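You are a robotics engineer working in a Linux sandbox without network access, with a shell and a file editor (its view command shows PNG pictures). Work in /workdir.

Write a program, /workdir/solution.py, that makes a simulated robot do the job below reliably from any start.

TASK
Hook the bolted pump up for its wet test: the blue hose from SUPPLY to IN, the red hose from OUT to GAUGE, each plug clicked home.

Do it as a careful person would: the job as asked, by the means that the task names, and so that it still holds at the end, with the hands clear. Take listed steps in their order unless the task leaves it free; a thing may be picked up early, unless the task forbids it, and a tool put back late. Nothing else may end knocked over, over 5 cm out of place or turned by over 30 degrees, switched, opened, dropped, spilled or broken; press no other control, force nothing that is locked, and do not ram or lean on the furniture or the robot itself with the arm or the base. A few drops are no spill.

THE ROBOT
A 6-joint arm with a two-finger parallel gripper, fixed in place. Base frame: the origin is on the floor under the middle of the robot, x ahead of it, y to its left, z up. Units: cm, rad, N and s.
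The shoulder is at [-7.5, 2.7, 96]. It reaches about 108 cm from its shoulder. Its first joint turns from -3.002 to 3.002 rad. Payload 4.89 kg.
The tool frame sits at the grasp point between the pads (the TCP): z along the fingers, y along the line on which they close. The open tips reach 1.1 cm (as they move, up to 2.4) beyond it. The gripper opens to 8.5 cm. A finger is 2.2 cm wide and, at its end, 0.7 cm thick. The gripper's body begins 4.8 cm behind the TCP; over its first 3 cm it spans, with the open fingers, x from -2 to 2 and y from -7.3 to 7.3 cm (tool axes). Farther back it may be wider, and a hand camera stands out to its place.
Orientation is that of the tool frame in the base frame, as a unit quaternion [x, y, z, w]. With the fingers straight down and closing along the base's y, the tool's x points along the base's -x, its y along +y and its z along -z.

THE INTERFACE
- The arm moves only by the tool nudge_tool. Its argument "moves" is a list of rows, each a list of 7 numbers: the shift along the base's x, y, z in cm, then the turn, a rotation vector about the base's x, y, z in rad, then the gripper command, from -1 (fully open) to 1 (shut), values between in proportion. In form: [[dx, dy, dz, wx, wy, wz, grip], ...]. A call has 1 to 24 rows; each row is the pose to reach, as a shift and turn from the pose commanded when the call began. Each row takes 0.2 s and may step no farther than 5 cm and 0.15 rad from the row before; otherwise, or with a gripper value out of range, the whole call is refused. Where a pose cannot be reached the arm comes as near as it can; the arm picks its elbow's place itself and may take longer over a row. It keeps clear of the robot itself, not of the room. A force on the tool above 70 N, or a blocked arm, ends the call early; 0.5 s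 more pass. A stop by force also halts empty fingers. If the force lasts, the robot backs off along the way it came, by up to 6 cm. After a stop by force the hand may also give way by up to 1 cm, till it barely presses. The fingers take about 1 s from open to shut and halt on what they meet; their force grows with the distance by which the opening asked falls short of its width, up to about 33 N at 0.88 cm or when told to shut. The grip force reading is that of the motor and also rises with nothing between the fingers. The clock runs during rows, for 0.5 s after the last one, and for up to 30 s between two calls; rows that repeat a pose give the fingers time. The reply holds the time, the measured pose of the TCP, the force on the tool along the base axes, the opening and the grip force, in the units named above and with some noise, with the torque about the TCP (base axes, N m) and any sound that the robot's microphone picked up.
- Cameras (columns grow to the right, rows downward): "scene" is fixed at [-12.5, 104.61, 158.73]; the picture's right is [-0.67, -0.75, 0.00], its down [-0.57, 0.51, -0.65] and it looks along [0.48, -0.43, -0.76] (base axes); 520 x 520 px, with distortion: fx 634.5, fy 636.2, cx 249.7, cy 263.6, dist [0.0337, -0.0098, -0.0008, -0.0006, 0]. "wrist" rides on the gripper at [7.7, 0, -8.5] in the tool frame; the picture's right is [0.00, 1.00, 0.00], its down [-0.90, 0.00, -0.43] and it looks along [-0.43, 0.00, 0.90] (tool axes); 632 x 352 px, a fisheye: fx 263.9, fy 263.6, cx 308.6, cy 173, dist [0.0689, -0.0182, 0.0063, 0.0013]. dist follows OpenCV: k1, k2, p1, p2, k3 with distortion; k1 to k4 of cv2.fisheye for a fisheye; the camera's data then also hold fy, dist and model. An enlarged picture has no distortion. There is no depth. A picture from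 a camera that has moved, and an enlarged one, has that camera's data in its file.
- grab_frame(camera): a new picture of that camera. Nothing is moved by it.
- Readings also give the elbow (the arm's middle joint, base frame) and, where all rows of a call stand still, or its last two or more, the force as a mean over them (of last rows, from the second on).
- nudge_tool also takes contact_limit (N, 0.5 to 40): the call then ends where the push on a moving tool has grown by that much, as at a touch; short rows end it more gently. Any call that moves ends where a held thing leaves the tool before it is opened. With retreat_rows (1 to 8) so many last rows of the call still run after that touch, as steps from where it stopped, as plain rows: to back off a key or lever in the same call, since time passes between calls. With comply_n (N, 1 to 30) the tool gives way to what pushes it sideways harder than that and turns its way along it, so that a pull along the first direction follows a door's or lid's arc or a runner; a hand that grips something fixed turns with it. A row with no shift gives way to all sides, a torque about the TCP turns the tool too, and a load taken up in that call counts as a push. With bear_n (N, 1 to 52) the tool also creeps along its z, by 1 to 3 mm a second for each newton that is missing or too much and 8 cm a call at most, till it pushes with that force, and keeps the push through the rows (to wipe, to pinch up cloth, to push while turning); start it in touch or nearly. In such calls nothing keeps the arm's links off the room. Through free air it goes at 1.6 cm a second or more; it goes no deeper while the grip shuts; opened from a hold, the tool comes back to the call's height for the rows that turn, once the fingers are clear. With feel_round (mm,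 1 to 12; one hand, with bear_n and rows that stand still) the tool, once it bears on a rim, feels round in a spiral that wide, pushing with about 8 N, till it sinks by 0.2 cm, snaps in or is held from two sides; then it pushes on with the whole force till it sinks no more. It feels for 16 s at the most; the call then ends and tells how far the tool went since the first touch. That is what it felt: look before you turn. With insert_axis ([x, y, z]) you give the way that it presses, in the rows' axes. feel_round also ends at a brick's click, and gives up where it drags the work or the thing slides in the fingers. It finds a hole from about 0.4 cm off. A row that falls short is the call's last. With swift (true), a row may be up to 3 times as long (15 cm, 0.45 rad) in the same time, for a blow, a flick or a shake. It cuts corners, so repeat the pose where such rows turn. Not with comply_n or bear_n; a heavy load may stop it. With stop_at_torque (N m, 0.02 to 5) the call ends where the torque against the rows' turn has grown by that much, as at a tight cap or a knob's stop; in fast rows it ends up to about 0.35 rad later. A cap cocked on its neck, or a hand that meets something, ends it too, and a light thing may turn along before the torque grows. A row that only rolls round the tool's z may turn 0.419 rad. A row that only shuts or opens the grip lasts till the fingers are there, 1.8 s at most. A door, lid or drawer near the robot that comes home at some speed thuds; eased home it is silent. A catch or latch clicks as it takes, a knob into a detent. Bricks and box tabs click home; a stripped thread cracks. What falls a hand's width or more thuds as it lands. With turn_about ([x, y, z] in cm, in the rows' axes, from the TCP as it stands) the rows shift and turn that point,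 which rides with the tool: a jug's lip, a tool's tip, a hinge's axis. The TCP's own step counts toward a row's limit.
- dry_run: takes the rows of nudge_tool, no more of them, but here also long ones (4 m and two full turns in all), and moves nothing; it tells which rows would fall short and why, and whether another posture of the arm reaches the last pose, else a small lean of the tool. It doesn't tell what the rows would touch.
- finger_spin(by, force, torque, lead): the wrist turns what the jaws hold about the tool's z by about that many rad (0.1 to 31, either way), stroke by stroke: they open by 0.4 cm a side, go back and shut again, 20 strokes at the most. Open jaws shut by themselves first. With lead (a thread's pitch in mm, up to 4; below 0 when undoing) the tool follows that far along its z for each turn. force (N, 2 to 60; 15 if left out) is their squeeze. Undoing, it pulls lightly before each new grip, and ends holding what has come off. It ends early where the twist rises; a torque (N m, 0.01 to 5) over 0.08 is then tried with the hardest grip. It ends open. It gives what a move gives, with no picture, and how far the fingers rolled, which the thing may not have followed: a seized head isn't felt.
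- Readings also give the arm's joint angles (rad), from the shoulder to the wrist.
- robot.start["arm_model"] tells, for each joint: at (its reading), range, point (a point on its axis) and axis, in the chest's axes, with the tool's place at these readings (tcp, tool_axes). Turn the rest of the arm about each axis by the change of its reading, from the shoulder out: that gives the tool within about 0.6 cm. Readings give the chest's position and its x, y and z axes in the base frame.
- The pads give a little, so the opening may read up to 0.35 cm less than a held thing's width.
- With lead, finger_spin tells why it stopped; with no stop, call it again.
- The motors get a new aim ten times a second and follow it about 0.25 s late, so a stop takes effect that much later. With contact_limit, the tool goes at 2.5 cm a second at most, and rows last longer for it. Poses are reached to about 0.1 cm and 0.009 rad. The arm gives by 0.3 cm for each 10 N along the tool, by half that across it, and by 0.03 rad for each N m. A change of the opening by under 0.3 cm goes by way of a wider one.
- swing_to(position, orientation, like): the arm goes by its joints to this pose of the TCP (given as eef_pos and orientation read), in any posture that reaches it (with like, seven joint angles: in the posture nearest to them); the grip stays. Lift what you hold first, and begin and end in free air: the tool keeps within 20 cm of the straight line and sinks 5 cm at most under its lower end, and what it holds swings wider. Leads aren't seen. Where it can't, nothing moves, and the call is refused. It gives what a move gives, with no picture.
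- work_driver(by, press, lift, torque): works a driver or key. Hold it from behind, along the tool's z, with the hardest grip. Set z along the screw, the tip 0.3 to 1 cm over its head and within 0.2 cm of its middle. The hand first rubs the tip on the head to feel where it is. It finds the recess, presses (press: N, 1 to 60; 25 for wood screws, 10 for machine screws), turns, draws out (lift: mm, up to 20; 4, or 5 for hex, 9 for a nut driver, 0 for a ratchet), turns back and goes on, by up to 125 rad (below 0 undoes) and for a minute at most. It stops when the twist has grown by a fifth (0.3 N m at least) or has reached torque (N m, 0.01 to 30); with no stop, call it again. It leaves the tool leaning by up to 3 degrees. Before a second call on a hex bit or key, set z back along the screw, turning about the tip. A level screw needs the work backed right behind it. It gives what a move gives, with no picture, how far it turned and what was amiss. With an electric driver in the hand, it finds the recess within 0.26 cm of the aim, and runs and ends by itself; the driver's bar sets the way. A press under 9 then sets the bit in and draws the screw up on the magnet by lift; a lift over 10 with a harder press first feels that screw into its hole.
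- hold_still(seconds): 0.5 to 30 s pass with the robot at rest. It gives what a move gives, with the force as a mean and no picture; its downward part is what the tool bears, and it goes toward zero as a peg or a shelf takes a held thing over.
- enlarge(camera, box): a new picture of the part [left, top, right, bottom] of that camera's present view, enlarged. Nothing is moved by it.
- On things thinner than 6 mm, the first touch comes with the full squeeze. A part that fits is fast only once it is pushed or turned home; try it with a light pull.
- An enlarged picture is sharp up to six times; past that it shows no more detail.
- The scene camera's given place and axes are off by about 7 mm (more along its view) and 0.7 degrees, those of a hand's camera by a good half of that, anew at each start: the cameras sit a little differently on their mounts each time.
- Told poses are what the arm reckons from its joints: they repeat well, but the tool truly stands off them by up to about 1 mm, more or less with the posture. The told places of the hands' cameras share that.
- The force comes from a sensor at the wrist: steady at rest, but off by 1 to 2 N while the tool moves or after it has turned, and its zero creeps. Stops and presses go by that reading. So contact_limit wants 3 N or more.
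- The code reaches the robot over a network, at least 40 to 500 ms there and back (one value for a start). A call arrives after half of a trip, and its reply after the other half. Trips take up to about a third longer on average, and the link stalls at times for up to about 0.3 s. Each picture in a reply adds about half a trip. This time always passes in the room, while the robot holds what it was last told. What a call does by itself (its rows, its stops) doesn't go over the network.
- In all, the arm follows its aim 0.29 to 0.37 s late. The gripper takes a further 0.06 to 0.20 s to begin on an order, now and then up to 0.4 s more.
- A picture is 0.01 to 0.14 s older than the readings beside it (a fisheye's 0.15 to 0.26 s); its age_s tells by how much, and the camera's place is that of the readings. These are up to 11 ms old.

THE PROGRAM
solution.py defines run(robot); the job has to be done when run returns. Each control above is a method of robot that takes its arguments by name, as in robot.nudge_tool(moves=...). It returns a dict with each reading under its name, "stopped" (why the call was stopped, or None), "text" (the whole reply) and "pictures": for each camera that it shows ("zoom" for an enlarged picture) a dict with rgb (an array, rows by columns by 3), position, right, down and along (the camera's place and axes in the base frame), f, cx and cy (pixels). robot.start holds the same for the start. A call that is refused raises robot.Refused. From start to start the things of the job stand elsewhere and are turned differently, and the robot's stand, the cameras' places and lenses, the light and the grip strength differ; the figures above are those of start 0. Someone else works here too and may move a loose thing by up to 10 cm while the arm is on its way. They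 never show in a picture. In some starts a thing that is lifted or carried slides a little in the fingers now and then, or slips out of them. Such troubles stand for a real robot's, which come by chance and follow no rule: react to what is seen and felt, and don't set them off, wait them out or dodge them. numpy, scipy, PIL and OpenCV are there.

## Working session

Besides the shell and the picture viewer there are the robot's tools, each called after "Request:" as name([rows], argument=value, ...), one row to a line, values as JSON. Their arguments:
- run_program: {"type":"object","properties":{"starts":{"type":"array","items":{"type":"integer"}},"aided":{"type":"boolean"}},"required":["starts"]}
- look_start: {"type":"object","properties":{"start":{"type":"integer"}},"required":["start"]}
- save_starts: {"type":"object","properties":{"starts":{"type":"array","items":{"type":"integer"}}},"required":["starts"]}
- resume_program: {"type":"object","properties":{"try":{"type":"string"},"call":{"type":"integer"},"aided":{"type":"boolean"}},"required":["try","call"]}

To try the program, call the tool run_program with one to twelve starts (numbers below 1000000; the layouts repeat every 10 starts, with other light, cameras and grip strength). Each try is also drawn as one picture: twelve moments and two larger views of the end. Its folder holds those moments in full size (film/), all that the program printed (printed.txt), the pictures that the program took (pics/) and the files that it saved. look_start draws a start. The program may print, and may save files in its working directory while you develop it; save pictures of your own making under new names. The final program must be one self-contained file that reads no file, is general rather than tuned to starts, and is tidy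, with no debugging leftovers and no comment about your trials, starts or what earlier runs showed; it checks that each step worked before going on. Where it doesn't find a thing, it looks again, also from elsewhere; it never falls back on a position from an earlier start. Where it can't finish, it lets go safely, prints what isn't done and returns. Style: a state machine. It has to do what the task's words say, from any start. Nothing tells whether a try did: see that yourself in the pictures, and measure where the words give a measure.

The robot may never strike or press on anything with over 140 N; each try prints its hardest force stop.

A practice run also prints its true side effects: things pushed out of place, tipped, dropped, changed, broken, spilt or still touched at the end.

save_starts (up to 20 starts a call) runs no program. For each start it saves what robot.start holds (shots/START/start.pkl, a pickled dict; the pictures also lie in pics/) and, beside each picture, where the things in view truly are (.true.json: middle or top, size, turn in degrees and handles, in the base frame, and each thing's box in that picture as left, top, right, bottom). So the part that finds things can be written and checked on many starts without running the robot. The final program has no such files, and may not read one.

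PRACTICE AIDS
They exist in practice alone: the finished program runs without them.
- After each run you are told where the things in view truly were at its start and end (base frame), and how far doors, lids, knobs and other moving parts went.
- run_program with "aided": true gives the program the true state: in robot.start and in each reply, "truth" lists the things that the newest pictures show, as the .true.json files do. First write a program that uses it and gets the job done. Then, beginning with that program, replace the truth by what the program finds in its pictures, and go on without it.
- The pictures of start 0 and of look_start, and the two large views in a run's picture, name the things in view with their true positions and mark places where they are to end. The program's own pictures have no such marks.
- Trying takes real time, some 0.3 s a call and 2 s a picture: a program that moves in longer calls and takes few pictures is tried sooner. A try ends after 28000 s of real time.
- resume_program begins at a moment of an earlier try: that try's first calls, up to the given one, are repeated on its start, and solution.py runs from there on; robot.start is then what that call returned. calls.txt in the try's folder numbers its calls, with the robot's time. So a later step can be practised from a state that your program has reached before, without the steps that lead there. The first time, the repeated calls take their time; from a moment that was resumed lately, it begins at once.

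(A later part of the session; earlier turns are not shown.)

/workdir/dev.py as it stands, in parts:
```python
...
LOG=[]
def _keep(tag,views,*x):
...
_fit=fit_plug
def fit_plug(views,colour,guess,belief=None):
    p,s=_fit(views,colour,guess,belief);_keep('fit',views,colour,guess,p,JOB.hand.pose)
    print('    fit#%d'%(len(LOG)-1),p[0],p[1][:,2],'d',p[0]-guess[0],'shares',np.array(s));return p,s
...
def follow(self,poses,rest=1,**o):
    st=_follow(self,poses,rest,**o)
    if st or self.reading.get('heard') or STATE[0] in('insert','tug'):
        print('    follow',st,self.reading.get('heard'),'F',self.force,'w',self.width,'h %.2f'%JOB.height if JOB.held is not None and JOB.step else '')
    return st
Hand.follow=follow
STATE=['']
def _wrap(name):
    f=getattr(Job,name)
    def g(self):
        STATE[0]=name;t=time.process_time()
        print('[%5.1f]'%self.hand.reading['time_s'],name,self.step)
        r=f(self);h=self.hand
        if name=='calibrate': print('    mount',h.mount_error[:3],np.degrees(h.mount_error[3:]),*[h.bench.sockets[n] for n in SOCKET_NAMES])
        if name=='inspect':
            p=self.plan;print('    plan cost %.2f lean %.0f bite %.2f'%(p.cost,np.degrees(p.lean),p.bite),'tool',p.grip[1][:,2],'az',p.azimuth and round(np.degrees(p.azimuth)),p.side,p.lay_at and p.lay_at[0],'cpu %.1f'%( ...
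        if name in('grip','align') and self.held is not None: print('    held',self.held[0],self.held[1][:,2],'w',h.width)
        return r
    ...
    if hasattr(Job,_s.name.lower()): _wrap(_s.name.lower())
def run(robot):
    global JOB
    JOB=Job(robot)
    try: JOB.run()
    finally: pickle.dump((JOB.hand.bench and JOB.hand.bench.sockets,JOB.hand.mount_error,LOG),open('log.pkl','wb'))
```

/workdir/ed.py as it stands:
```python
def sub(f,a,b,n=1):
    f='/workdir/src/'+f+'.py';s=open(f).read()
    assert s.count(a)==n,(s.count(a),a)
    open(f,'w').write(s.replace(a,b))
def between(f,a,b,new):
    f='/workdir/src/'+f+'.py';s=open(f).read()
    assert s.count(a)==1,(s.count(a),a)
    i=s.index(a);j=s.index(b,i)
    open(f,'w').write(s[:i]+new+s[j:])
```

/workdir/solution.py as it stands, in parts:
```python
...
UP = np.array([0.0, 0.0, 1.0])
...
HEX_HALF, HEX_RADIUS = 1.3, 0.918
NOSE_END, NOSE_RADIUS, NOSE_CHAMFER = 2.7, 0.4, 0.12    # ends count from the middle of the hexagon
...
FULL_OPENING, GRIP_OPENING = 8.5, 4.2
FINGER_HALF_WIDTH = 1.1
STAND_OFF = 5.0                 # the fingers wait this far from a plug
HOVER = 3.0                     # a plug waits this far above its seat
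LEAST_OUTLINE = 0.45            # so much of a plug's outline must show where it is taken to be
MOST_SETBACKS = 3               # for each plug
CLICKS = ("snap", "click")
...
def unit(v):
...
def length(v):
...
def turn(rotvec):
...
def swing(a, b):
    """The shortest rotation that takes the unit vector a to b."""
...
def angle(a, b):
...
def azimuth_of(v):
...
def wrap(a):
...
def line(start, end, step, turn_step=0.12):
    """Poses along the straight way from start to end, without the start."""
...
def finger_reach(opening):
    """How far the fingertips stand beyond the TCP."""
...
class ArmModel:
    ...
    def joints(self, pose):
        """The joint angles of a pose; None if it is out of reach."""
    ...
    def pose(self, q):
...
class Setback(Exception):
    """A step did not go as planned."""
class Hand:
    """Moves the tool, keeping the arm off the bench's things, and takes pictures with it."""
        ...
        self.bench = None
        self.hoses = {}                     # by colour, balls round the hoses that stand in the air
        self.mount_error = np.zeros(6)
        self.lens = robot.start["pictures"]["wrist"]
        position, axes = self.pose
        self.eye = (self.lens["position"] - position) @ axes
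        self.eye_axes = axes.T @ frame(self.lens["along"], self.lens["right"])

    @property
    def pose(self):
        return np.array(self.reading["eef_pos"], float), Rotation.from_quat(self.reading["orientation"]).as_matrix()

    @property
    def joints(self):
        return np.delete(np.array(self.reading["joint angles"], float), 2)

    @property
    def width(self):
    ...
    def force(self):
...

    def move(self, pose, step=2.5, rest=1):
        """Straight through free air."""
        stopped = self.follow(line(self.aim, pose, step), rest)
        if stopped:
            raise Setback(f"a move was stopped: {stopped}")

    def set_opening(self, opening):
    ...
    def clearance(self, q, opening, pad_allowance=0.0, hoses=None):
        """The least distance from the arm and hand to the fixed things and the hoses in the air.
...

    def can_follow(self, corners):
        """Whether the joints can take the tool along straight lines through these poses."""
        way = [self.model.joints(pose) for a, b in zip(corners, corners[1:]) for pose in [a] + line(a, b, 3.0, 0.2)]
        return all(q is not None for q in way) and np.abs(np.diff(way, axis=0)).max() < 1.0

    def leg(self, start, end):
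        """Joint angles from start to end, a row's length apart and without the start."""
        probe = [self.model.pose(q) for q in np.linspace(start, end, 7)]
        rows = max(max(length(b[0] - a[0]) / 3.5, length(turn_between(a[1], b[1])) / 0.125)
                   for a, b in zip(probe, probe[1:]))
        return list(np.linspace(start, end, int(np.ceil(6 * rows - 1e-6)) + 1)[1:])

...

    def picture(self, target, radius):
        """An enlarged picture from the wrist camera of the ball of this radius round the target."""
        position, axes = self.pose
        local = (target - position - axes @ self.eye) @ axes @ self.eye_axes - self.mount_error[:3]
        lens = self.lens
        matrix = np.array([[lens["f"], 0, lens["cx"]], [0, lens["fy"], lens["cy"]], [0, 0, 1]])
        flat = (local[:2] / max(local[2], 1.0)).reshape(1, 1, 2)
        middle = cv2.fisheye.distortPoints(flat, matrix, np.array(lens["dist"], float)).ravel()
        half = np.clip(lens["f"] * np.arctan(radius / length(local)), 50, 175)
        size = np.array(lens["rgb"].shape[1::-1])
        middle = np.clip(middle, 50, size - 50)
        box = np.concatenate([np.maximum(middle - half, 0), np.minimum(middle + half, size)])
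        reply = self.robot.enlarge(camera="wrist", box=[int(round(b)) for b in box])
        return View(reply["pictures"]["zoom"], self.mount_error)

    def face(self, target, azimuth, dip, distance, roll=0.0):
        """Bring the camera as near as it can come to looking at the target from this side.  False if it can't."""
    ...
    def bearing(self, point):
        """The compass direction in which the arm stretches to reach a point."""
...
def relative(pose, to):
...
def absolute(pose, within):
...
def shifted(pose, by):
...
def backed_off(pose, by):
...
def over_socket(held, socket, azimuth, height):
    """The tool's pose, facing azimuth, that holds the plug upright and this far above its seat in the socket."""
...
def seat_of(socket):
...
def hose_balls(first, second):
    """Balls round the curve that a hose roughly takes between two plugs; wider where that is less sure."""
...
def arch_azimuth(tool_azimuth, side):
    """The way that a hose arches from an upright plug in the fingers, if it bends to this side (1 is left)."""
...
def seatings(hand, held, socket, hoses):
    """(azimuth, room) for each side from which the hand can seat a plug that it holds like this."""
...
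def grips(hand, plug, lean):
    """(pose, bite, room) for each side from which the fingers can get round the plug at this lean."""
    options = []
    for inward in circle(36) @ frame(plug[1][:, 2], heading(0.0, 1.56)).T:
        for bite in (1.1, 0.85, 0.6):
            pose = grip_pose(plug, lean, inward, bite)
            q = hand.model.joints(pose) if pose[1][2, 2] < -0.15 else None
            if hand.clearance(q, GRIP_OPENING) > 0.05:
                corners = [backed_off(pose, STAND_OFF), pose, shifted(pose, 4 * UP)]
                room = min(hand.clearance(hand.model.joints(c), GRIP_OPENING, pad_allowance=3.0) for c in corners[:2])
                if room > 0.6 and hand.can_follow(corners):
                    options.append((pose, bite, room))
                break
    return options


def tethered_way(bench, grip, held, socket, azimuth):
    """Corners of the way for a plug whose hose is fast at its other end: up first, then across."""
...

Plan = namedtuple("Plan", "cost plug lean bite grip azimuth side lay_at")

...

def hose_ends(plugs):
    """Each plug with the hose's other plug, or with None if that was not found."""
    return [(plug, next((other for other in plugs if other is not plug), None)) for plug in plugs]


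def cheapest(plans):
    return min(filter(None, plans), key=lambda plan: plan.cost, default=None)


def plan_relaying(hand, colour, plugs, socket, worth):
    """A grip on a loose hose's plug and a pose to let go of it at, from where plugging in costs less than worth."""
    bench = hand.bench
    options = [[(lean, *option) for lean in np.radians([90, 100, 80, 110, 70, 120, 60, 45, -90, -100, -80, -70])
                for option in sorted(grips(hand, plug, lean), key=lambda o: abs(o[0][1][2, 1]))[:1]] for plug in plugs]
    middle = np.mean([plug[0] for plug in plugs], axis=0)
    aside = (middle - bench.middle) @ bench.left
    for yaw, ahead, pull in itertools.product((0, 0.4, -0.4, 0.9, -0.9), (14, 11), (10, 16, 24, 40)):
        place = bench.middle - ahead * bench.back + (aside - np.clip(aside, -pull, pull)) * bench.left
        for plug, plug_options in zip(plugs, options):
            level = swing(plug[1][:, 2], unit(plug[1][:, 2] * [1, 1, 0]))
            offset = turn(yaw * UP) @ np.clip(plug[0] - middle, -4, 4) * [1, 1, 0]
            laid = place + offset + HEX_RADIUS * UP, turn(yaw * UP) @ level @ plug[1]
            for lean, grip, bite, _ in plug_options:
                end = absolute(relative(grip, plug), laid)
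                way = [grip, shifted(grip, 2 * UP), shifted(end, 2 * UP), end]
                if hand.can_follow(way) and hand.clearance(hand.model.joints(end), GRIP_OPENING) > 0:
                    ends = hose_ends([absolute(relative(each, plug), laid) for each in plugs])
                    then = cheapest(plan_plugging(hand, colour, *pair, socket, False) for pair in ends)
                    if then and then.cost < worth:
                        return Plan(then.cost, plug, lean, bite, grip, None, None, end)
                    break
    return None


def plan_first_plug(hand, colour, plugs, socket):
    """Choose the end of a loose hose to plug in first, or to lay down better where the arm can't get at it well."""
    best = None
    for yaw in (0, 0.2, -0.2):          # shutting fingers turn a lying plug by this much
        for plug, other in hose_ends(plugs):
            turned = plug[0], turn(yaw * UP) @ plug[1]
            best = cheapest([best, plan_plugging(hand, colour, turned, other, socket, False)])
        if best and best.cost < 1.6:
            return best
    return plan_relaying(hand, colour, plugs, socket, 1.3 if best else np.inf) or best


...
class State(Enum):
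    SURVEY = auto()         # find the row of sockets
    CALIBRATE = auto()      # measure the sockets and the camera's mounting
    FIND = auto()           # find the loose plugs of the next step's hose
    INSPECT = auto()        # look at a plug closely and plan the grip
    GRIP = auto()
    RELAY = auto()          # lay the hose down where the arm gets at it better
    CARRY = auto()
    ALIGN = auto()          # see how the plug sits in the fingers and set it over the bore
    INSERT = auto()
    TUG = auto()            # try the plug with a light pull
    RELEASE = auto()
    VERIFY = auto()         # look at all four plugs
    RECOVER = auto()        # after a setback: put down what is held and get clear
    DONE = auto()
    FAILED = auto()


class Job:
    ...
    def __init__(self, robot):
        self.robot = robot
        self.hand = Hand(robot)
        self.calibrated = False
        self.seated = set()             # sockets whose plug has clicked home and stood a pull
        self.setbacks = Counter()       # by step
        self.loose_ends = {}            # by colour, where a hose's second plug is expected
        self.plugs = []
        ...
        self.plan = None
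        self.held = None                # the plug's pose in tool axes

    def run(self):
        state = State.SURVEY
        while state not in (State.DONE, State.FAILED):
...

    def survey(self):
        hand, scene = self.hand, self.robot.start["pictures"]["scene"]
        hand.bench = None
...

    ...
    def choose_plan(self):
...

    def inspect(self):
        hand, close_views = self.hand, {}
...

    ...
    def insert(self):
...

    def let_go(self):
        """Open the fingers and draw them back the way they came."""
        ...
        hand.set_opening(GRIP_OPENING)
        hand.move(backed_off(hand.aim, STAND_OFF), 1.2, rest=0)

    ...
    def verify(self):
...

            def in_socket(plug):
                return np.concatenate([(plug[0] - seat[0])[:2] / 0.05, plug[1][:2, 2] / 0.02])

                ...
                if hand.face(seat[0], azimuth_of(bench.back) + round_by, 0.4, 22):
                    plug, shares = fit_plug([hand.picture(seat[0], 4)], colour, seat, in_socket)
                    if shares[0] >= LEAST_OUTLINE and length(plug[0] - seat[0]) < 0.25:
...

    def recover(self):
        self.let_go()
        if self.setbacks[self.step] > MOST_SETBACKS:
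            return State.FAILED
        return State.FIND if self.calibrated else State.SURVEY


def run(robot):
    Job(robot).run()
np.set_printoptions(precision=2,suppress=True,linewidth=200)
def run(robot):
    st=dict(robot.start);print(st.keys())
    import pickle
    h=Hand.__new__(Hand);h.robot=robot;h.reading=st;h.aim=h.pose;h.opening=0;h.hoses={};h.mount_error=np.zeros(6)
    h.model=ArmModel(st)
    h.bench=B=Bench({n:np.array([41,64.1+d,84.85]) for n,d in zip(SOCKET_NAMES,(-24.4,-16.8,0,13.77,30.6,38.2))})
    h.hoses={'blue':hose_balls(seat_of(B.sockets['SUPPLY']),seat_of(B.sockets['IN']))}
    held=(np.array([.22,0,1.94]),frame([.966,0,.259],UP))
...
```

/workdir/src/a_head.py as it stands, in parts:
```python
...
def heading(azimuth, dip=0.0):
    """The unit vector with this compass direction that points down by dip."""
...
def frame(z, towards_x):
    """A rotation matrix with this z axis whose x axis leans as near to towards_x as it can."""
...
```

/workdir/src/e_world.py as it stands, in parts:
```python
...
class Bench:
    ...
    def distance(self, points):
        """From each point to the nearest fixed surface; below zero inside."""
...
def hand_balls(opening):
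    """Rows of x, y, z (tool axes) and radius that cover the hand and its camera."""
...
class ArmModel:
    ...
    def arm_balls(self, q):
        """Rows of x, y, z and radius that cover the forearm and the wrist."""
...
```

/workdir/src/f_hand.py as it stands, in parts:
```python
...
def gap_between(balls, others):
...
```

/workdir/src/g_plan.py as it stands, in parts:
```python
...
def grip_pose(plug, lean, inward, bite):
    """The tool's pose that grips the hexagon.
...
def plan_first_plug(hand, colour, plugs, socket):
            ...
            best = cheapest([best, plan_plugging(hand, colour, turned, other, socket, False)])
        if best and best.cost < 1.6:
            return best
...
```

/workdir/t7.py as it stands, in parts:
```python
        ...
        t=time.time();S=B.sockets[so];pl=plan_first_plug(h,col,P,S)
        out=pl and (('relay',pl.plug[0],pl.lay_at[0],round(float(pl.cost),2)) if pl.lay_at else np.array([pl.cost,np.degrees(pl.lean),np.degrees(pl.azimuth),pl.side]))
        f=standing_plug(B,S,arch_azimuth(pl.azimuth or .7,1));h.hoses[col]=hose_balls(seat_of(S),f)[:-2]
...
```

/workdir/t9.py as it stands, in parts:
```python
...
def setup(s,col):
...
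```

View /workdir/v/m.png

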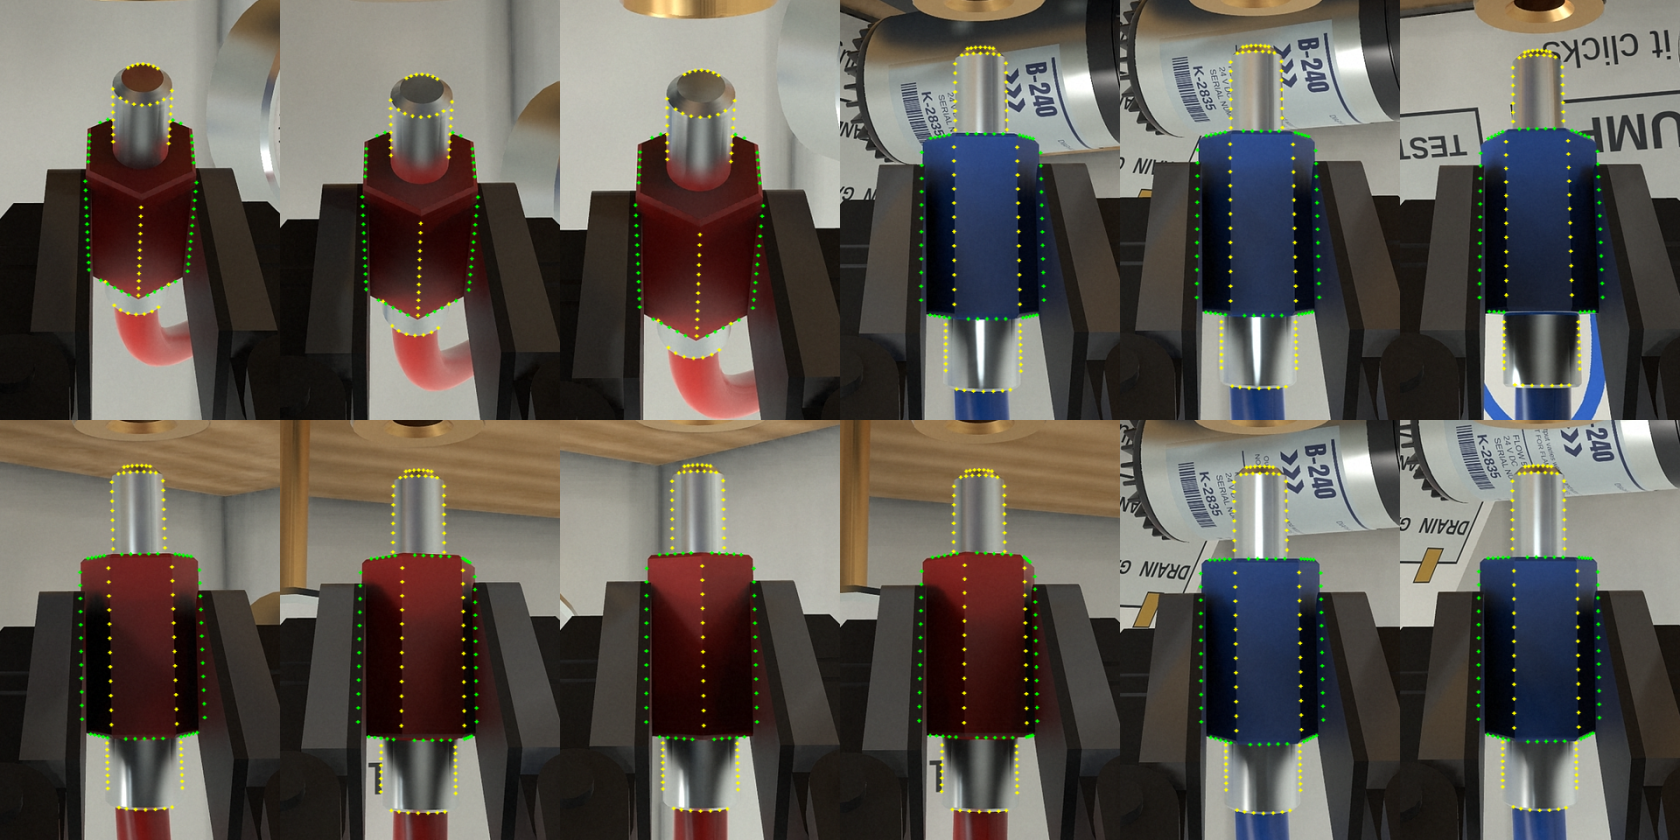

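```bash
cd /workdir && python - <<'EOF'
from ed import *
sub('g_plan',"            if hand.clearance(q, GRIP_OPENING) > 0.05:\n","            if all(hand.clearance(q, opening) > 0.05 for opening in (GRIP_OPENING, 2 * HEX_RADIUS)):\n")
between('g_plan','Plan = namedtuple','def hose_ends','''def free_way(hand, grip, held, socket, azimuth):
    """Corners of the way for a plug of a loose hose: up till the hose hangs, and only then upright."""
    bench = hand.bench
    upright = shifted(over_socket(held, socket, azimuth, 2 * HOVER), -11 * bench.back)
    to_go = absolute(held, upright)[0] - absolute(held, grip)[0]
    rise = (to_go[2] - 2) * UP + min(to_go @ bench.back, 0) * bench.back
    raised = [shifted(grip, rise + share * (to_go - rise)) for share in (0, 0.5, 1)]
    lifted = shifted(grip, 3 * UP)
    return [lifted, *[pose for pose in raised if hand.can_follow([lifted, pose], 1.0)][:1], upright,
            over_socket(held, socket, azimuth, HOVER)]


Plan = namedtuple("Plan", "cost plug grip azimuth side lay_at", defaults=(None, None, None))


def plan_plugging(hand, colour, plug, other, socket, tethered, leans=range(30, 76, 5)):
    """The best grip on a plug with the side from which to seat it; other is the hose's other plug, if known.

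    A first plug is seated so that the loose end comes to stand in the open, a second so that the hose twists least.
    """
    bench, plans = hand.bench, []
    hoses_then = dict(hand.hoses)
    if tethered:
        hoses_then[colour] = hose_balls(other, seat_of(socket))[:-2]
    for lean in np.radians(leans):
        options = grips(hand, plug, lean)
        ways_in = seatings(hand, relative(plug, options[0][0]), socket, hoses_then) if options else []
        for (grip, grip_room), (azimuth, seat_room) in itertools.product(options, ways_in):
            cost = abs(lean - 0.9) + max(2.2 - grip_room, 0) ** 2 + max(2.2 - seat_room, 0) ** 2
            side = 1 if other is None else np.sign((other[0] - plug[0]) @ grip[1][:, 1])
            if tethered:
                facing = azimuth_of(swing(plug[1][:, 2], -UP) @ grip[1][:, 2])
                hose_swing = azimuth_of(socket - other[0]) - azimuth_of(plug[0] - other[0])
                cost += 0.4 * abs(wrap(azimuth - facing - hose_swing))
            else:
                cost += 1.5 * wrap(arch_azimuth(azimuth, side) - azimuth_of(bench.left - bench.back)) ** 2
                cost += 3 * abs(grip[1][2, 1])
                cost += 6 * max(lean - 0.96, 0)     # the hose's weight may tip the plug to a greater lean
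            plans.append(Plan(cost, plug, grip, azimuth, side))
    for plan in sorted(plans, key=lambda plan: plan.cost):
        way = tethered_way(bench, plan.grip, relative(plug, plan.grip), socket, plan.azimuth)
        if not tethered or hand.can_follow(way):
            return plan
    return None


''')
sub('g_plan','"""(pose, bite, room) for','"""(pose, room) for')
sub('g_plan','options.append((pose, bite, room))','options.append((pose, room))')
between('g_plan','def plan_relaying','def plan_first_plug','''def plan_relaying(hand, colour, plug, other, socket, worth):
    """A grip on a loose hose's plug and a pose to let go of it at, from where plugging in costs less than worth."""
    bench = hand.bench
    options = [grip for lean in np.radians([90, 80, 100, 70, 110, 60, 120, 45, -90, -100, -80, -70])
               for grip, _ in sorted(grips(hand, plug, lean), key=lambda option: abs(option[0][1][2, 1]))[:1]]
    level = swing(plug[1][:, 2], unit(plug[1][:, 2] * [1, 1, 0])) @ plug[1]
    off_middle = np.clip((plug[0] - (other or plug)[0]) @ bench.back / 2, -4, 4)
    aside = (plug[0] - bench.middle) @ bench.left
    square = wrap(2 * (azimuth_of(bench.left) - azimuth_of(level[:, 2]))) / 2
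    for yaw, pull in itertools.product((0, square, square + 0.4, square - 0.4), (8, 14, 20, 26, 34, 44)):
        left = aside - np.clip(aside + 12, -pull, pull)
        laid = bench.middle + (off_middle - 14) * bench.back + left * bench.left + HEX_RADIUS * UP, turn(yaw * UP) @ level
        for grip in options:
            end = absolute(relative(grip, plug), laid)
            if hand.can_follow([grip, shifted(grip, 2 * UP), shifted(end, 2 * UP), end], 0.0):
                ends = hose_ends([absolute(relative(each, plug), laid) for each in (plug, other) if each])
                then = cheapest(plan_plugging(hand, colour, *pair, socket, False, [50]) for pair in ends)
                if then and then.cost < worth:
                    return Plan(then.cost, plug, grip, lay_at=end)
                break
    return None


''')
sub('g_plan','''    return plan_relaying(hand, colour, plugs, socket, 1.3 if best else np.inf) or best
''','''    for plug, other in sorted(hose_ends(plugs), key=lambda end: bend_of(*end)):
        relaying = plan_relaying(hand, colour, plug, other, socket, 1.3 if best else np.inf)
        if relaying:
            return relaying
    return best
''')
sub('g_plan','''def cheapest(''','''def bend_of(plug, other):
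    """Below zero for the plug from which a lying hose will arch to the left once that plug is stood upright."""
    return np.cross(plug[1][:, 2], (other or plug)[0] - plug[0])[2]


def cheapest(''')
between('f_hand','    def can_follow','    def leg(','''    def can_follow(self, corners, margin=None):
        """Whether the joints can take the tool along straight lines through these poses, with this much room."""
        way = [self.model.joints(pose) for a, b in zip(corners, corners[1:]) for pose in [a] + line(a, b, 3.0, 0.2)]
        if any(q is None for q in way) or np.abs(np.diff(way, axis=0)).max() > 1.0:
            return False
        return margin is None or all(self.clearance(q, GRIP_OPENING) > margin for q in way)

''')
sub('f_hand','def move(self, pose, step=2.5, rest=1):','def move(self, pose, step, rest=0):')

sub('h_job','''    INSERT = auto()
''','''    ENTER = auto()          # ease the nose into the bore
    PUSH = auto()           # till it clicks
''')
sub('h_job','''        self.held = None                # the plug's pose in tool axes
''','''        self.held = None                # the plug's pose in tool axes
        self.trail = []                 # the corners of the way that the held plug has come
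        self.misses = 0                 # tries to seat the plug with this grip that failed
''')
between('h_job','''    @property
    def holding''','    def survey','''    def height(self, tool):
        """How far above its seat the tool holds the plug."""
        return absolute(self.held, tool)[0][2] - seat_of(self.socket)[0][2]

    def at_height(self, height):
        """The pose straight above or below the tool's aim that holds the plug this far above its seat."""
        return shifted(self.hand.aim, (height - self.height(self.hand.aim)) * UP)

    def in_bore(self, plug):
        offset = plug[0] - seat_of(self.socket)[0]
        return length(offset[:2]) < 0.6 and offset[2] < ENTERED and angle(plug[1][:, 2], -UP) < 0.35

    def check_hold(self):
        if not 1.4 < self.hand.width < 2.0:
            raise Setback(f"the fingers hold no plug: they are {self.hand.width:.2f} cm apart")

''')
between('h_job','    def inspect','    def let_go','''    def measure(self, views, guess):
        plug, shares = fit_plug(views, self.colour, guess, in_socket=self.in_bore(guess))
        if min(shares) < LEAST_OUTLINE:
            raise Setback("a close picture doesn't show the plug where it was seen before")
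        return plug

    def inspect(self):
        hand, close_views = self.hand, {}
        while True:
            self.plan = self.choose_plan()
            chosen = int(np.argmin([length(plug[0] - self.plan.plug[0]) for plug in self.plugs]))
            if chosen in close_views:
                self.views = close_views[chosen]
                self.plugs.insert(0, self.plugs.pop(chosen))
                return State.GRIP
            centre, axes = self.plugs[chosen]
            dip = 1.0 - 0.4 * abs(axes[2, 2])
            close_views[chosen] = [hand.picture(centre, 4) for round_by in (-1.2, 0.3)
                                   if hand.face(centre, hand.bearing(centre) + round_by, dip, 18)]
            if len(close_views[chosen]) < 2:
                raise Setback("the plug can't be seen from two sides")
            self.plugs[chosen] = self.measure(close_views[chosen], self.plugs[chosen])

    def grip(self):
        hand, plan, seen = self.hand, self.plan, self.plugs[0]
        hand.opening = GRIP_OPENING
        hand.travel(backed_off(plan.grip, STAND_OFF))
        plug = self.measure(self.views + [hand.picture(seen[0], 4)], seen)
        grip = shifted(plan.grip, plug[0] - seen[0])
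        hand.follow(line(hand.aim, grip, 0.5), contact_limit=9)
        if length(hand.pose[0] - grip[0]) > 0.6:
            raise Setback("the fingers met something before they were round the plug")
        hand.set_opening(0)
        centre, axes = relative((plug[0], plan.plug[1]), hand.pose)
        self.held, self.trail, self.misses = (centre * [1, 0, 1], axes), [hand.aim], 0
        self.check_hold()
        if self.in_bore(plug):
            return State.PUSH
        return State.RELAY if plan.lay_at else State.CARRY

    def bring(self, corners):
        """Take the held plug through these poses."""
        for corner in corners:
            self.hand.go(corner)
            self.trail.append(corner)
            self.check_hold()

    def put_down(self, pose):
        self.hand.follow(line(self.hand.aim, pose, 0.3), contact_limit=6)

    def relay(self):
        self.bring([shifted(self.hand.aim, 2 * UP), shifted(self.plan.lay_at, 2 * UP)])
        self.put_down(self.plan.lay_at)
        self.let_go()
        return State.FIND

    def carry(self):
        hand = self.hand
        hand.hoses.pop(self.colour, None)
        if self.anchor:
            self.bring(tethered_way(hand.bench, hand.aim, self.held, self.socket, self.plan.azimuth))
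        else:
            self.bring(free_way(hand, hand.aim, self.held, self.socket, self.plan.azimuth))
        return State.ALIGN

    def look_in_hand(self):
        """Measure how the plug sits in the fingers."""
        hand = self.hand
        self.check_hold()
        expected = absolute(self.held, hand.pose)
        plug, share = fit_held_plug(hand.picture(expected[0], 4.5), self.colour, hand.pose, expected, hand.width)
        if share < LEAST_OUTLINE:
            raise Setback("the plug doesn't show clearly between the fingers")
        self.held = relative(plug, hand.pose)
        pad_corner = np.array([FINGER_HALF_WIDTH, 0, finger_reach(hand.width)])
        if (pad_corner - self.held[0]) @ self.held[1][:, 2] > HEX_HALF:
            raise Setback("the plug has slid so that the fingers would meet the socket")

    def align(self):
        hand = self.hand
        hand.move(self.at_height(HOVER), 0.5, rest=1)
        for _ in range(5):
            self.look_in_hand()
            centre, axes = absolute(self.held, hand.aim)
            tip = centre + NOSE_END * axes[:, 2] - self.socket
            if length(tip[:2]) < 0.13 and tip[2] < 0.9 and angle(axes[:, 2], -UP) < 0.06:
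                return State.ENTER
            sides = [azimuth for azimuth, _ in seatings(hand, self.held, self.socket, hand.hoses)
                     if abs(azimuth - self.plan.azimuth) < 0.5]
            if not sides:
                raise Setback("the plug has tipped in the fingers so far that the hand can't stand it upright")
            azimuth = min(sides, key=lambda side: abs(side - self.plan.azimuth))
            hand.move(over_socket(self.held, self.socket, azimuth, NOSE_END - HEX_HALF + 0.6), 1.0, rest=2)
        raise Setback("the plug doesn't come to rest over the bore")

    def try_again(self, trouble):
        """The plug is still in the fingers but not home: set it over the bore anew."""
        self.misses += 1
        if self.misses > 2:
            raise Setback(trouble)
        print(f"{trouble}; trying again")
        return State.ALIGN

    def enter(self):
        hand = self.hand
        hand.follow(line(hand.aim, self.at_height(0.5), 0.1), contact_limit=10)
        self.check_hold()
        if self.height(hand.pose) > ENTERED and self.misses:
            hand.follow([hand.aim], bear_n=8, feel_round=4, insert_axis=[0, 0, -1])
            hand.aim = hand.pose
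        if self.height(hand.pose) > ENTERED:
            return self.try_again("the nose did not enter the bore")
        return State.PUSH

    def push(self):
        hand = self.hand
        for height in (-0.55, -0.8, -1.05, -1.3):       # the arm gives, so these ask for about 17 to 40 N
            hand.move(self.at_height(height), 0.15, rest=2)
            if any(sound in hand.reading.get("heard", "") for sound in CLICKS):
                break
        return State.TUG

    def tug(self):
        hand = self.hand
        home = self.height(hand.pose)
        hand.move(self.at_height(home), 0.3, rest=2)
        slack = hand.force[2]
        for lift in (0.3, 0.45, 0.6):
            hand.move(self.at_height(home + lift), 0.15, rest=2)
            if slack - hand.force[2] > TEST_PULL and self.height(hand.pose) < home + 0.2:
                hand.move(self.at_height(home), 0.3, rest=1)
                return State.RELEASE
        return self.try_again("the plug gave way to a light pull")

''')
sub('h_job',"hand.move(backed_off(hand.aim, STAND_OFF), 1.2, rest=0)","hand.move(backed_off(hand.aim, STAND_OFF), 1.2)")
sub('h_job','''            def in_socket(plug):''','''            def upright(plug):''')
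sub('h_job',"fit_plug([hand.picture(seat[0], 4)], colour, seat, in_socket)","fit_plug([hand.picture(seat[0], 4)], colour, seat, belief=upright, in_socket=True)")
between('h_job','    def recover','def run(robot)','''    def recover(self):
        hand = self.hand
        while self.trail and hand.width > 0.3:
            corner = self.trail.pop()
            if self.trail:
                hand.go(corner)
            else:
                self.put_down(corner)
        self.let_go()
        if self.anchor:
            hand.hoses[self.colour] = hose_balls(self.anchor, self.loose_ends[self.colour])
        if self.setbacks[self.step] > MOST_SETBACKS:
            return State.FAILED
        return State.FIND if self.calibrated else State.SURVEY


''')
sub('h_job','''        self.held = None
        hand.set_opening''','''        self.held, self.trail = None, []
        hand.set_opening''')
sub('f_hand','''    def picture(self''','''    def go(self, pose):
        """Straight to the pose where the arm can, otherwise by the joints."""
        if self.can_follow([self.aim, pose], -0.5):
            self.move(pose, 1.5)
        else:
            self.travel(pose)

    def picture(self''')
sub('a_head','''LEAST_OUTLINE =''','''ENTERED = 1.1                   # below this height over its seat a plug's nose is in the bore
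TEST_PULL = 5.0                 # a plug that is home stands this pull
LEAST_OUTLINE =''')
sub('a_head','MOST_SETBACKS = 3 ','MOST_SETBACKS = 4 ')
s=open('dev.py').read()
s=s.replace('''def fit_plug(views,colour,guess,belief=None):
    p,s=_fit(views,colour,guess,belief)''','''_held=fit_held_plug
def fit_held_plug(view,colour,tool,expected,width):
    p,s=_held(view,colour,tool,expected,width);_keep('fit',[view],colour,expected,p,tool,width);h=relative(p,tool)
    print('    held#%d'%(len(LOG)-1),h[0],'lean %.1f'%np.degrees(angle(h[1][:,2],UP)),'share %.2f'%s,'w',width);return p,s
def fit_plug(views,colour,guess,**o):
    p,s=_fit(views,colour,guess,**o)''')
s=s.replace("in('insert','tug')","in('enter','push','tug')").replace("JOB.height if","JOB.height(self.pose) if")
s=s.replace("lean %.0f bite %.2f'%(p.cost,np.degrees(p.lean),p.bite)","lean %.0f'%(p.cost,np.degrees(angle(p.plug[1][:,2],p.grip[1][:,2])))")
s=s.replace("if name in('grip','align')","if name in('grip',)")
s=s.replace("Hand.follow=follow\n","""Hand.follow=follow
_travel=Hand.travel
def travel(self,*a,**k):
    if self.opening==0: print('    travel by joints with the plug')
    return _travel(self,*a,**k)
Hand.travel=travel
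""")
s=s.replace("    try: JOB.run()\n    finally: pickle","    import io,contextlib\n    buf=io.StringIO()\n    try:\n        with contextlib.redirect_stdout(buf): JOB.run()\n    finally:\n        open('dev.txt','w').write(buf.getvalue());print('\\n'.join(l for l in buf.getvalue().split('\\n') if l and (l[0] not in ' [' or 'relay' in l or 'thud' in l or ' pop' in l) and not l.endswith('clicked home')))\n        pickle")
open('dev.py','w').write(s)
s=open('t7.py').read().replace("np.degrees(pl.lean)","np.degrees(angle(pl.plug[1][:,2],pl.grip[1][:,2]))");open('t7.py','w').write(s)
EOF
cat src/*.py dev.py > solution.py; python t7.py
```

```text
0 blue [ 0.09 50.   60.    1.  ] | 2nd [ 0.21 50.   33.59 10.  ] 2.8
0 red ('relay', array([23.36, 77.2 , 74.8 ]), array([23.01, 63.29, 76.71]), 1.05) | 2nd [ 0.43 50.   13.36 20.  ] 4.2
1 blue [ 0.23 50.   60.    1.  ] | 2nd [ 0.21 50.   33.59 10.  ] 2.2
1 red [ 0.4 55.  40.   1. ] | 2nd [ 0.32 50.    4.    0.  ] 2.5
2 blue [ 0.09 50.   60.    1.  ] | 2nd [ 0.21 50.   33.59 10.  ] 2.6
2 red ('relay', array([36.37, 77.99, 74.8 ]), array([35.23, 56.84, 76.94]), 7.25) | 2nd [ 0.35 50.   13.36 10.  ] 2.4
3 blue [ 0.09 50.   60.    1.  ] | 2nd [ 0.21 50.   33.59 10.  ] 2.9
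3 red [ 1.15 60.   40.    1.  ] | 2nd [ 0.35 50.   13.25 10.  ] 1.7
4 blue [ 0.09 50.   60.    1.  ] | 2nd [ 0.21 50.   33.59 10.  ] 2.4
4 red [ 1.1 55.  40.   1. ] | 2nd [ 0.32 50.    4.    0.  ] 2.3
5 blue [ 0.09 50.   60.    1.  ] | 2nd [ 0.21 50.   33.59 10.  ] 4.4
5 red ('relay', array([26.28, 77.7 , 74.8 ]), array([27.99, 63.78, 76.71]), 0.5) | 2nd [ 0.53 50.   13.36 25.  ] 5.6
6 blue [ 0.09 50.   60.    1.  ] | 2nd [ 0.21 50.   33.59 10.  ] 3.4
6 red ('relay', array([36.52, 79.28, 74.8 ]), array([33.24, 59.37, 76.71]), 0.26) | 2nd [ 0.32 50.    4.11  0.  ] 3.2
7 blue [ 0.09 50.   60.    1.  ] | 2nd [ 0.21 50.   33.59 10.  ] 2.0
7 red ('relay', array([34.12, 78.88, 74.8 ]), array([33.24, 58.97, 76.71]), 0.26) | 2nd [ 0.32 50.    4.11  0.  ] 3.0
8 blue [ 0.09 50.   60.    1.  ] | 2nd [ 0.21 50.   33.59 10.  ] 1.8
8 red ('relay', array([48.  , 75.57, 74.8 ]), array([45.43, 67.65, 76.71]), 0.18) | 2nd [ 0.32 50.    4.11  0.  ] 2.9
9 blue [ 0.09 50.   60.    1.  ] | 2nd [ 0.21 50.   33.59 10.  ] 3.1
9 red [ 1.5 65.  50.   1. ] | 2nd [ 0.22 50.   23.39 10.  ] 2.4
```

```bash
cd /workdir && python - <<'EOF'
from ed import *
sub('g_plan','''def plan_relaying(hand, colour, plug, other, socket, worth):
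    """A grip on a loose hose's plug and a pose to let go of it at, from where plugging in costs less than worth."""''','''def relayings(hand, colour, plug, other, socket):
    """Plans to draw a loose hose along the bench by this plug, each at the cost of plugging it in from there."""''')
sub('g_plan','''                if then and then.cost < worth:
                    return Plan(then.cost, plug, grip, lay_at=end)
                break
    return None
''','''                if then:
                    yield Plan(then.cost + RELAYING_COST, plug, grip, lay_at=end)
                break
''')
between('g_plan','        if best and best.cost < 1.6:','    return best\n\n','''        if best and best.cost < GOOD_COST:
            return best
    for plug, other in sorted(hose_ends(plugs), key=lambda end: bend_of(*end)):
        for plan in relayings(hand, colour, plug, other, socket):
            best = cheapest([best, plan])
            if best.cost < GOOD_COST:
                return best
''')
sub('g_plan','''defaults=(None, None, None))
''','''defaults=(None, None, None))
GOOD_COST, RELAYING_COST = 1.3, 0.7
''')
EOF
tail -22 src/g_plan.py; cat > t12.py <<'EOF'
from t9 import *
for s in (0,2,5,9):
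    h,B,P=setup(s,'red')
    for p,o in sorted(hose_ends(P),key=lambda e:bend_of(*e)):
        t=time.time();print(s,p[0],[(round(float(q.cost),1),int(q.lay_at[0][1])) for q in relayings(h,'red',p,o,B.sockets['OUT'])],time.time()-t)
EOF
python t12.py
```

```text
                if then:
                    yield Plan(then.cost + RELAYING_COST, plug, grip, lay_at=end)
                break


def plan_first_plug(hand, colour, plugs, socket):
    """Choose the end of a loose hose to plug in first, or to lay down better where the arm can't get at it well."""
    best = None
    for yaw in (0, 0.2, -0.2):          # shutting fingers turn a lying plug by this much
        for plug, other in hose_ends(plugs):
            turned = plug[0], turn(yaw * UP) @ plug[1]
            best = cheapest([best, plan_plugging(hand, colour, turned, other, socket, False)])
        if best and best.cost < GOOD_COST:
            return best
    for plug, other in sorted(hose_ends(plugs), key=lambda end: bend_of(*end)):
        for plan in relayings(hand, colour, plug, other, socket):
            best = cheapest([best, plan])
            if best.cost < GOOD_COST:
                return best
    return best


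0 [31.26 78.7  74.8 ] [] 0.744877815246582
0 [23.36 77.2  74.8 ] [(1.7, 63), (8.6, 59), (8.6, 59), (8.6, 59), (8.6, 59), (8.6, 63), (8.6, 59), (8.6, 59), (8.6, 59), (8.6, 59), (8.6, 69), (1.2, 63), (1.3, 59), (1.3, 59), (1.3, 59), (1.3, 59)] 3.878493547439575
2 [36.37 77.99 74.8 ] [(7.9, 56), (1.2, 62), (7.5, 56), (7.5, 52), (7.5, 52), (7.5, 52), (8.2, 56)] 2.6705336570739746
2 [28.97 80.99 74.8 ] [(7.9, 61), (2.0, 61), (7.5, 55), (7.5, 54), (7.5, 54), (7.5, 67), (1.1, 61), (1.1, 55), (1.1, 54), (1.1, 54), (8.5, 61)] 3.3066811561584473
5 [34.18 78.5  74.8 ] [] 0.724736213684082
5 [26.28 77.7  74.8 ] [(8.6, 63), (8.6, 59), (8.6, 59), (8.6, 59), (8.6, 59), (8.6, 63), (8.6, 59), (8.6, 59), (8.6, 59), (8.6, 59), (8.6, 69), (1.2, 63), (1.2, 59), (1.2, 59), (1.2, 59), (1.2, 59)] 3.7473790645599365
9 [35.48 73.7  74.8 ] [(6.9, 66), (6.9, 66), (1.1, 66), (1.1, 60), (1.1, 54), (1.1, 49), (1.1, 49), (1.1, 49)] 2.854173183441162
9 [27.58 73.   74.8 ] [(6.9, 65), (1.1, 59), (6.9, 53), (6.9, 49), (6.9, 49), (6.9, 49), (6.9, 65), (1.6, 59), (6.9, 53), (6.9, 49), (6.9, 49), (6.9, 49), (1.1, 65), (1.1, 59), (1.1, 53), (1.1, 49), (1.1, 49), (1.1, 49), (6.9, 65), (6.9, 59)] 4.444503545761108
```

```bash
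cd /workdir && cat > t12.py <<'EOF'
from t9 import *
def why(h,pose):
    q=h.model.joints(pose)
    if q is None:
        r=h.model.range.copy();h.model.range=np.array([[-9,9]]*6);q=h.model.joints(pose);h.model.range=r
        return 'reach' if q is None else 'j%d=%.2f'%(np.argmax((q<r[:,0])|(q>r[:,1])),q[np.argmax((q<r[:,0])|(q>r[:,1]))])
    position,axes=h.model.pose(q);hand=hand_balls(4.2);hand[:,:3]=position+hand[:,:3]@axes.T;hand=hand[hand[:,3]>=1];arm=h.model.arm_balls(q)
    d=dict(hb=np.min(h.bench.distance(hand[:,:3])-hand[:,3]),ab=np.min(h.bench.distance(arm[:,:3])-arm[:,3]),self=gap_between(hand,arm[:10])+1.5)
    for k,v in h.hoses.items(): d['h'+k]=gap_between(hand,v);d['a'+k]=gap_between(arm,v)
    k=min(d,key=d.get);return '%s%.1f'%(k,d[k])
if __name__=='__main__':
  for s in (0,2,9):
    h,B,P=setup(s,'red');p=P[1]
    print(s,[(l,why(h,grip_pose(p,np.radians(l),-UP,.7))) for l in range(40,121,10)])
    for ahead in (10,13):
      for left in (8,2,-4,-10):
        print(ahead,left,[why(h,grip_pose((B.middle+[-ahead,left,.8],frame(heading(np.radians(a)),UP)),np.radians(50),-UP,.7)) for a in range(-120,-39,10)])
  print(h.model.range)
EOF
python t12.py
```

```text
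0 [(40, 'reach'), (50, 'reach'), (60, 'reach'), (70, 'hb3.3'), (80, 'ablue1.4'), (90, 'ablue-2.9'), (100, 'ablue-4.1'), (110, 'ablue-2.3'), (120, 'ablue-3.2')]
10 8 ['reach', 'reach', 'reach', 'reach', 'reach', 'reach', 'reach', 'reach', 'hb3.3']
10 2 ['reach', 'reach', 'reach', 'reach', 'reach', 'j2=0.08', 'hb3.2', 'hb3.3', 'hb3.3']
10 -4 ['ablue-3.7', 'ablue-2.7', 'ablue-1.1', 'ablue0.8', 'hb2.5', 'hb2.9', 'hb3.2', 'hb3.3', 'hb3.3']
10 -10 ['ablue-3.4', 'ablue-3.6', 'ablue-2.8', 'ablue-2.3', 'ablue-1.2', 'ablue0.6', 'ablue2.6', 'hb3.3', 'hb3.3']
13 8 ['reach', 'reach', 'reach', 'reach', 'reach', 'reach', 'reach', 'reach', 'hb3.3']
13 2 ['reach', 'reach', 'reach', 'reach', 'reach', 'j2=0.24', 'hb3.3', 'hb3.3', 'hb3.3']
13 -4 ['ablue-2.5', 'ablue-1.1', 'ablue0.9', 'ablue2.9', 'hb3.3', 'hb3.3', 'hb3.3', 'hb3.3', 'hb3.3']
13 -10 ['ablue-4.2', 'ablue-2.9', 'ablue-2.1', 'ablue-0.8', 'ablue1.0', 'ablue3.1', 'hb3.3', 'hb3.3', 'hb3.3']
2 [(40, 'reach'), (50, 'reach'), (60, 'reach'), (70, 'reach'), (80, 'ablue2.5'), (90, 'ablue0.2'), (100, 'ablue-1.8'), (110, 'ablue0.7'), (120, 'hb3.1')]
10 8 ['reach', 'reach', 'reach', 'reach', 'reach', 'reach', 'j2=0.16', 'hb3.3', 'hb3.3']
10 2 ['reach', 'reach', 'reach', 'j2=0.22', 'hb2.7', 'hb2.9', 'hb3.2', 'hb3.3', 'hb3.3']
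10 -4 ['ablue-2.4', 'ablue-1.2', 'ablue0.5', 'hb1.6', 'hb2.5', 'hb2.9', 'hb3.2', 'hb3.3', 'hb3.3']
10 -10 ['ablue-3.9', 'ablue-3.6', 'ablue-3.3', 'ablue-2.3', 'ablue-0.6', 'ablue1.5', 'hb3.2', 'hb3.3', 'hb3.3']
13 8 ['reach', 'reach', 'reach', 'reach', 'reach', 'reach', 'j2=0.29', 'hb3.3', 'hb3.3']
13 2 ['j2=0.15', 'j2=0.12', 'j2=0.23', 'hb3.3', 'hb3.3', 'hb3.3', 'hb3.3', 'hb3.3', 'hb3.3']
13 -4 ['ablue-1.2', 'ablue0.5', 'ablue2.3', 'hb3.3', 'hb3.3', 'hb3.3', 'hb3.3', 'hb3.3', 'hb3.3']
13 -10 ['ablue-3.8', 'ablue-3.7', 'ablue-2.3', 'ablue-0.3', 'ablue1.8', 'hb3.3', 'hb3.3', 'hb3.3', 'hb3.3']
9 [(40, 'reach'), (50, 'reach'), (60, 'reach'), (70, 'hb3.9'), (80, 'hb3.9'), (90, 'ablue1.2'), (100, 'ablue-2.1'), (110, 'ablue-0.9'), (120, 'ablue1.4')]
10 8 ['reach', 'reach', 'reach', 'reach', 'hb2.8', 'hb3.1', 'hb3.3', 'hb3.3', 'hb3.3']
10 2 ['hb-0.5', 'hb0.2', 'hb1.2', 'hb2.2', 'hb2.7', 'hb2.9', 'hb3.2', 'hb3.3', 'hb3.3']
10 -4 ['ablue-1.3', 'hb-0.2', 'hb0.7', 'hb1.6', 'hb2.5', 'hb2.9', 'hb3.2', 'hb3.3', 'hb3.3']
10 -10 ['ablue-3.8', 'ablue-3.4', 'ablue-3.6', 'ablue-2.2', 'ablue-0.2', 'ablue2.0', 'hb3.2', 'hb3.3', 'hb3.3']
13 8 ['reach', 'reach', 'reach', 'j2=0.21', 'hb3.3', 'hb3.3', 'hb3.3', 'hb3.3', 'hb3.3']
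13 2 ['ablue1.8', 'hb3.2', 'hb3.3', 'hb3.3', 'hb3.3', 'hb3.3', 'hb3.3', 'hb3.3', 'hb3.3']
13 -4 ['ablue-0.6', 'ablue1.1', 'ablue2.2', 'hb3.3', 'hb3.3', 'hb3.3', 'hb3.3', 'hb3.3', 'hb3.3']
13 -10 ['ablue-4.2', 'ablue-4.0', 'ablue-2.2', 'ablue-0.1', 'ablue2.1', 'hb3.3', 'hb3.3', 'hb3.3', 'hb3.3']
[[-2.89  2.89]
 [-1.58  1.87]
 [ 0.3   2.78]
 [-1.07  4.68]
 [ 0.3   2.84]
 [-2.97  2.97]]
```

```bash
cd /workdir && python - <<'EOF'
from ed import *
sub('g_plan',"(0, square, square + 0.4, square - 0.4), (8, 14, 20, 26, 34, 44)","(square + 0.4, square, 0, square - 0.4), (8, 14, 20, 26, 34, 44)")
EOF
cat src/*.py dev.py > solution.py; python t7.py | grep red
```

```text
0 red ('relay', array([23.36, 77.2 , 74.8 ]), array([22.99, 63.28, 76.71]), 1.2) | 2nd [ 0.43 50.   13.36 20.  ] 4.4
1 red [ 0.4 55.  40.   1. ] | 2nd [ 0.32 50.    4.    0.  ] 2.3
2 red ('relay', array([36.37, 77.99, 74.8 ]), array([35.68, 62.74, 76.94]), 1.17) | 2nd [ 0.35 50.   13.36 10.  ] 2.6
3 red [ 1.15 60.   40.    1.  ] | 2nd [ 0.35 50.   13.25 10.  ] 1.6
4 red [ 1.1 55.  40.   1. ] | 2nd [ 0.32 50.    4.    0.  ] 2.3
5 red ('relay', array([26.28, 77.7 , 74.8 ]), array([27.99, 63.78, 76.71]), 1.2) | 2nd [ 0.53 50.   13.36 25.  ] 4.0
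6 red ('relay', array([36.52, 79.28, 74.8 ]), array([33.24, 59.37, 76.71]), 0.96) | 2nd [ 0.32 50.    4.11  0.  ] 3.4
7 red ('relay', array([34.12, 78.88, 74.8 ]), array([33.24, 58.97, 76.71]), 0.96) | 2nd [ 0.32 50.    4.11  0.  ] 4.6
8 red ('relay', array([48.  , 75.57, 74.8 ]), array([45.29, 62.02, 76.86]), 0.88) | 2nd [ 0.32 50.    4.11  0.  ] 3.5
9 red ('relay', array([35.48, 73.7 , 74.8 ]), array([35.74, 66.15, 76.86]), 1.07) | 2nd [ 0.32 50.    4.11  0.  ] 3.0
```

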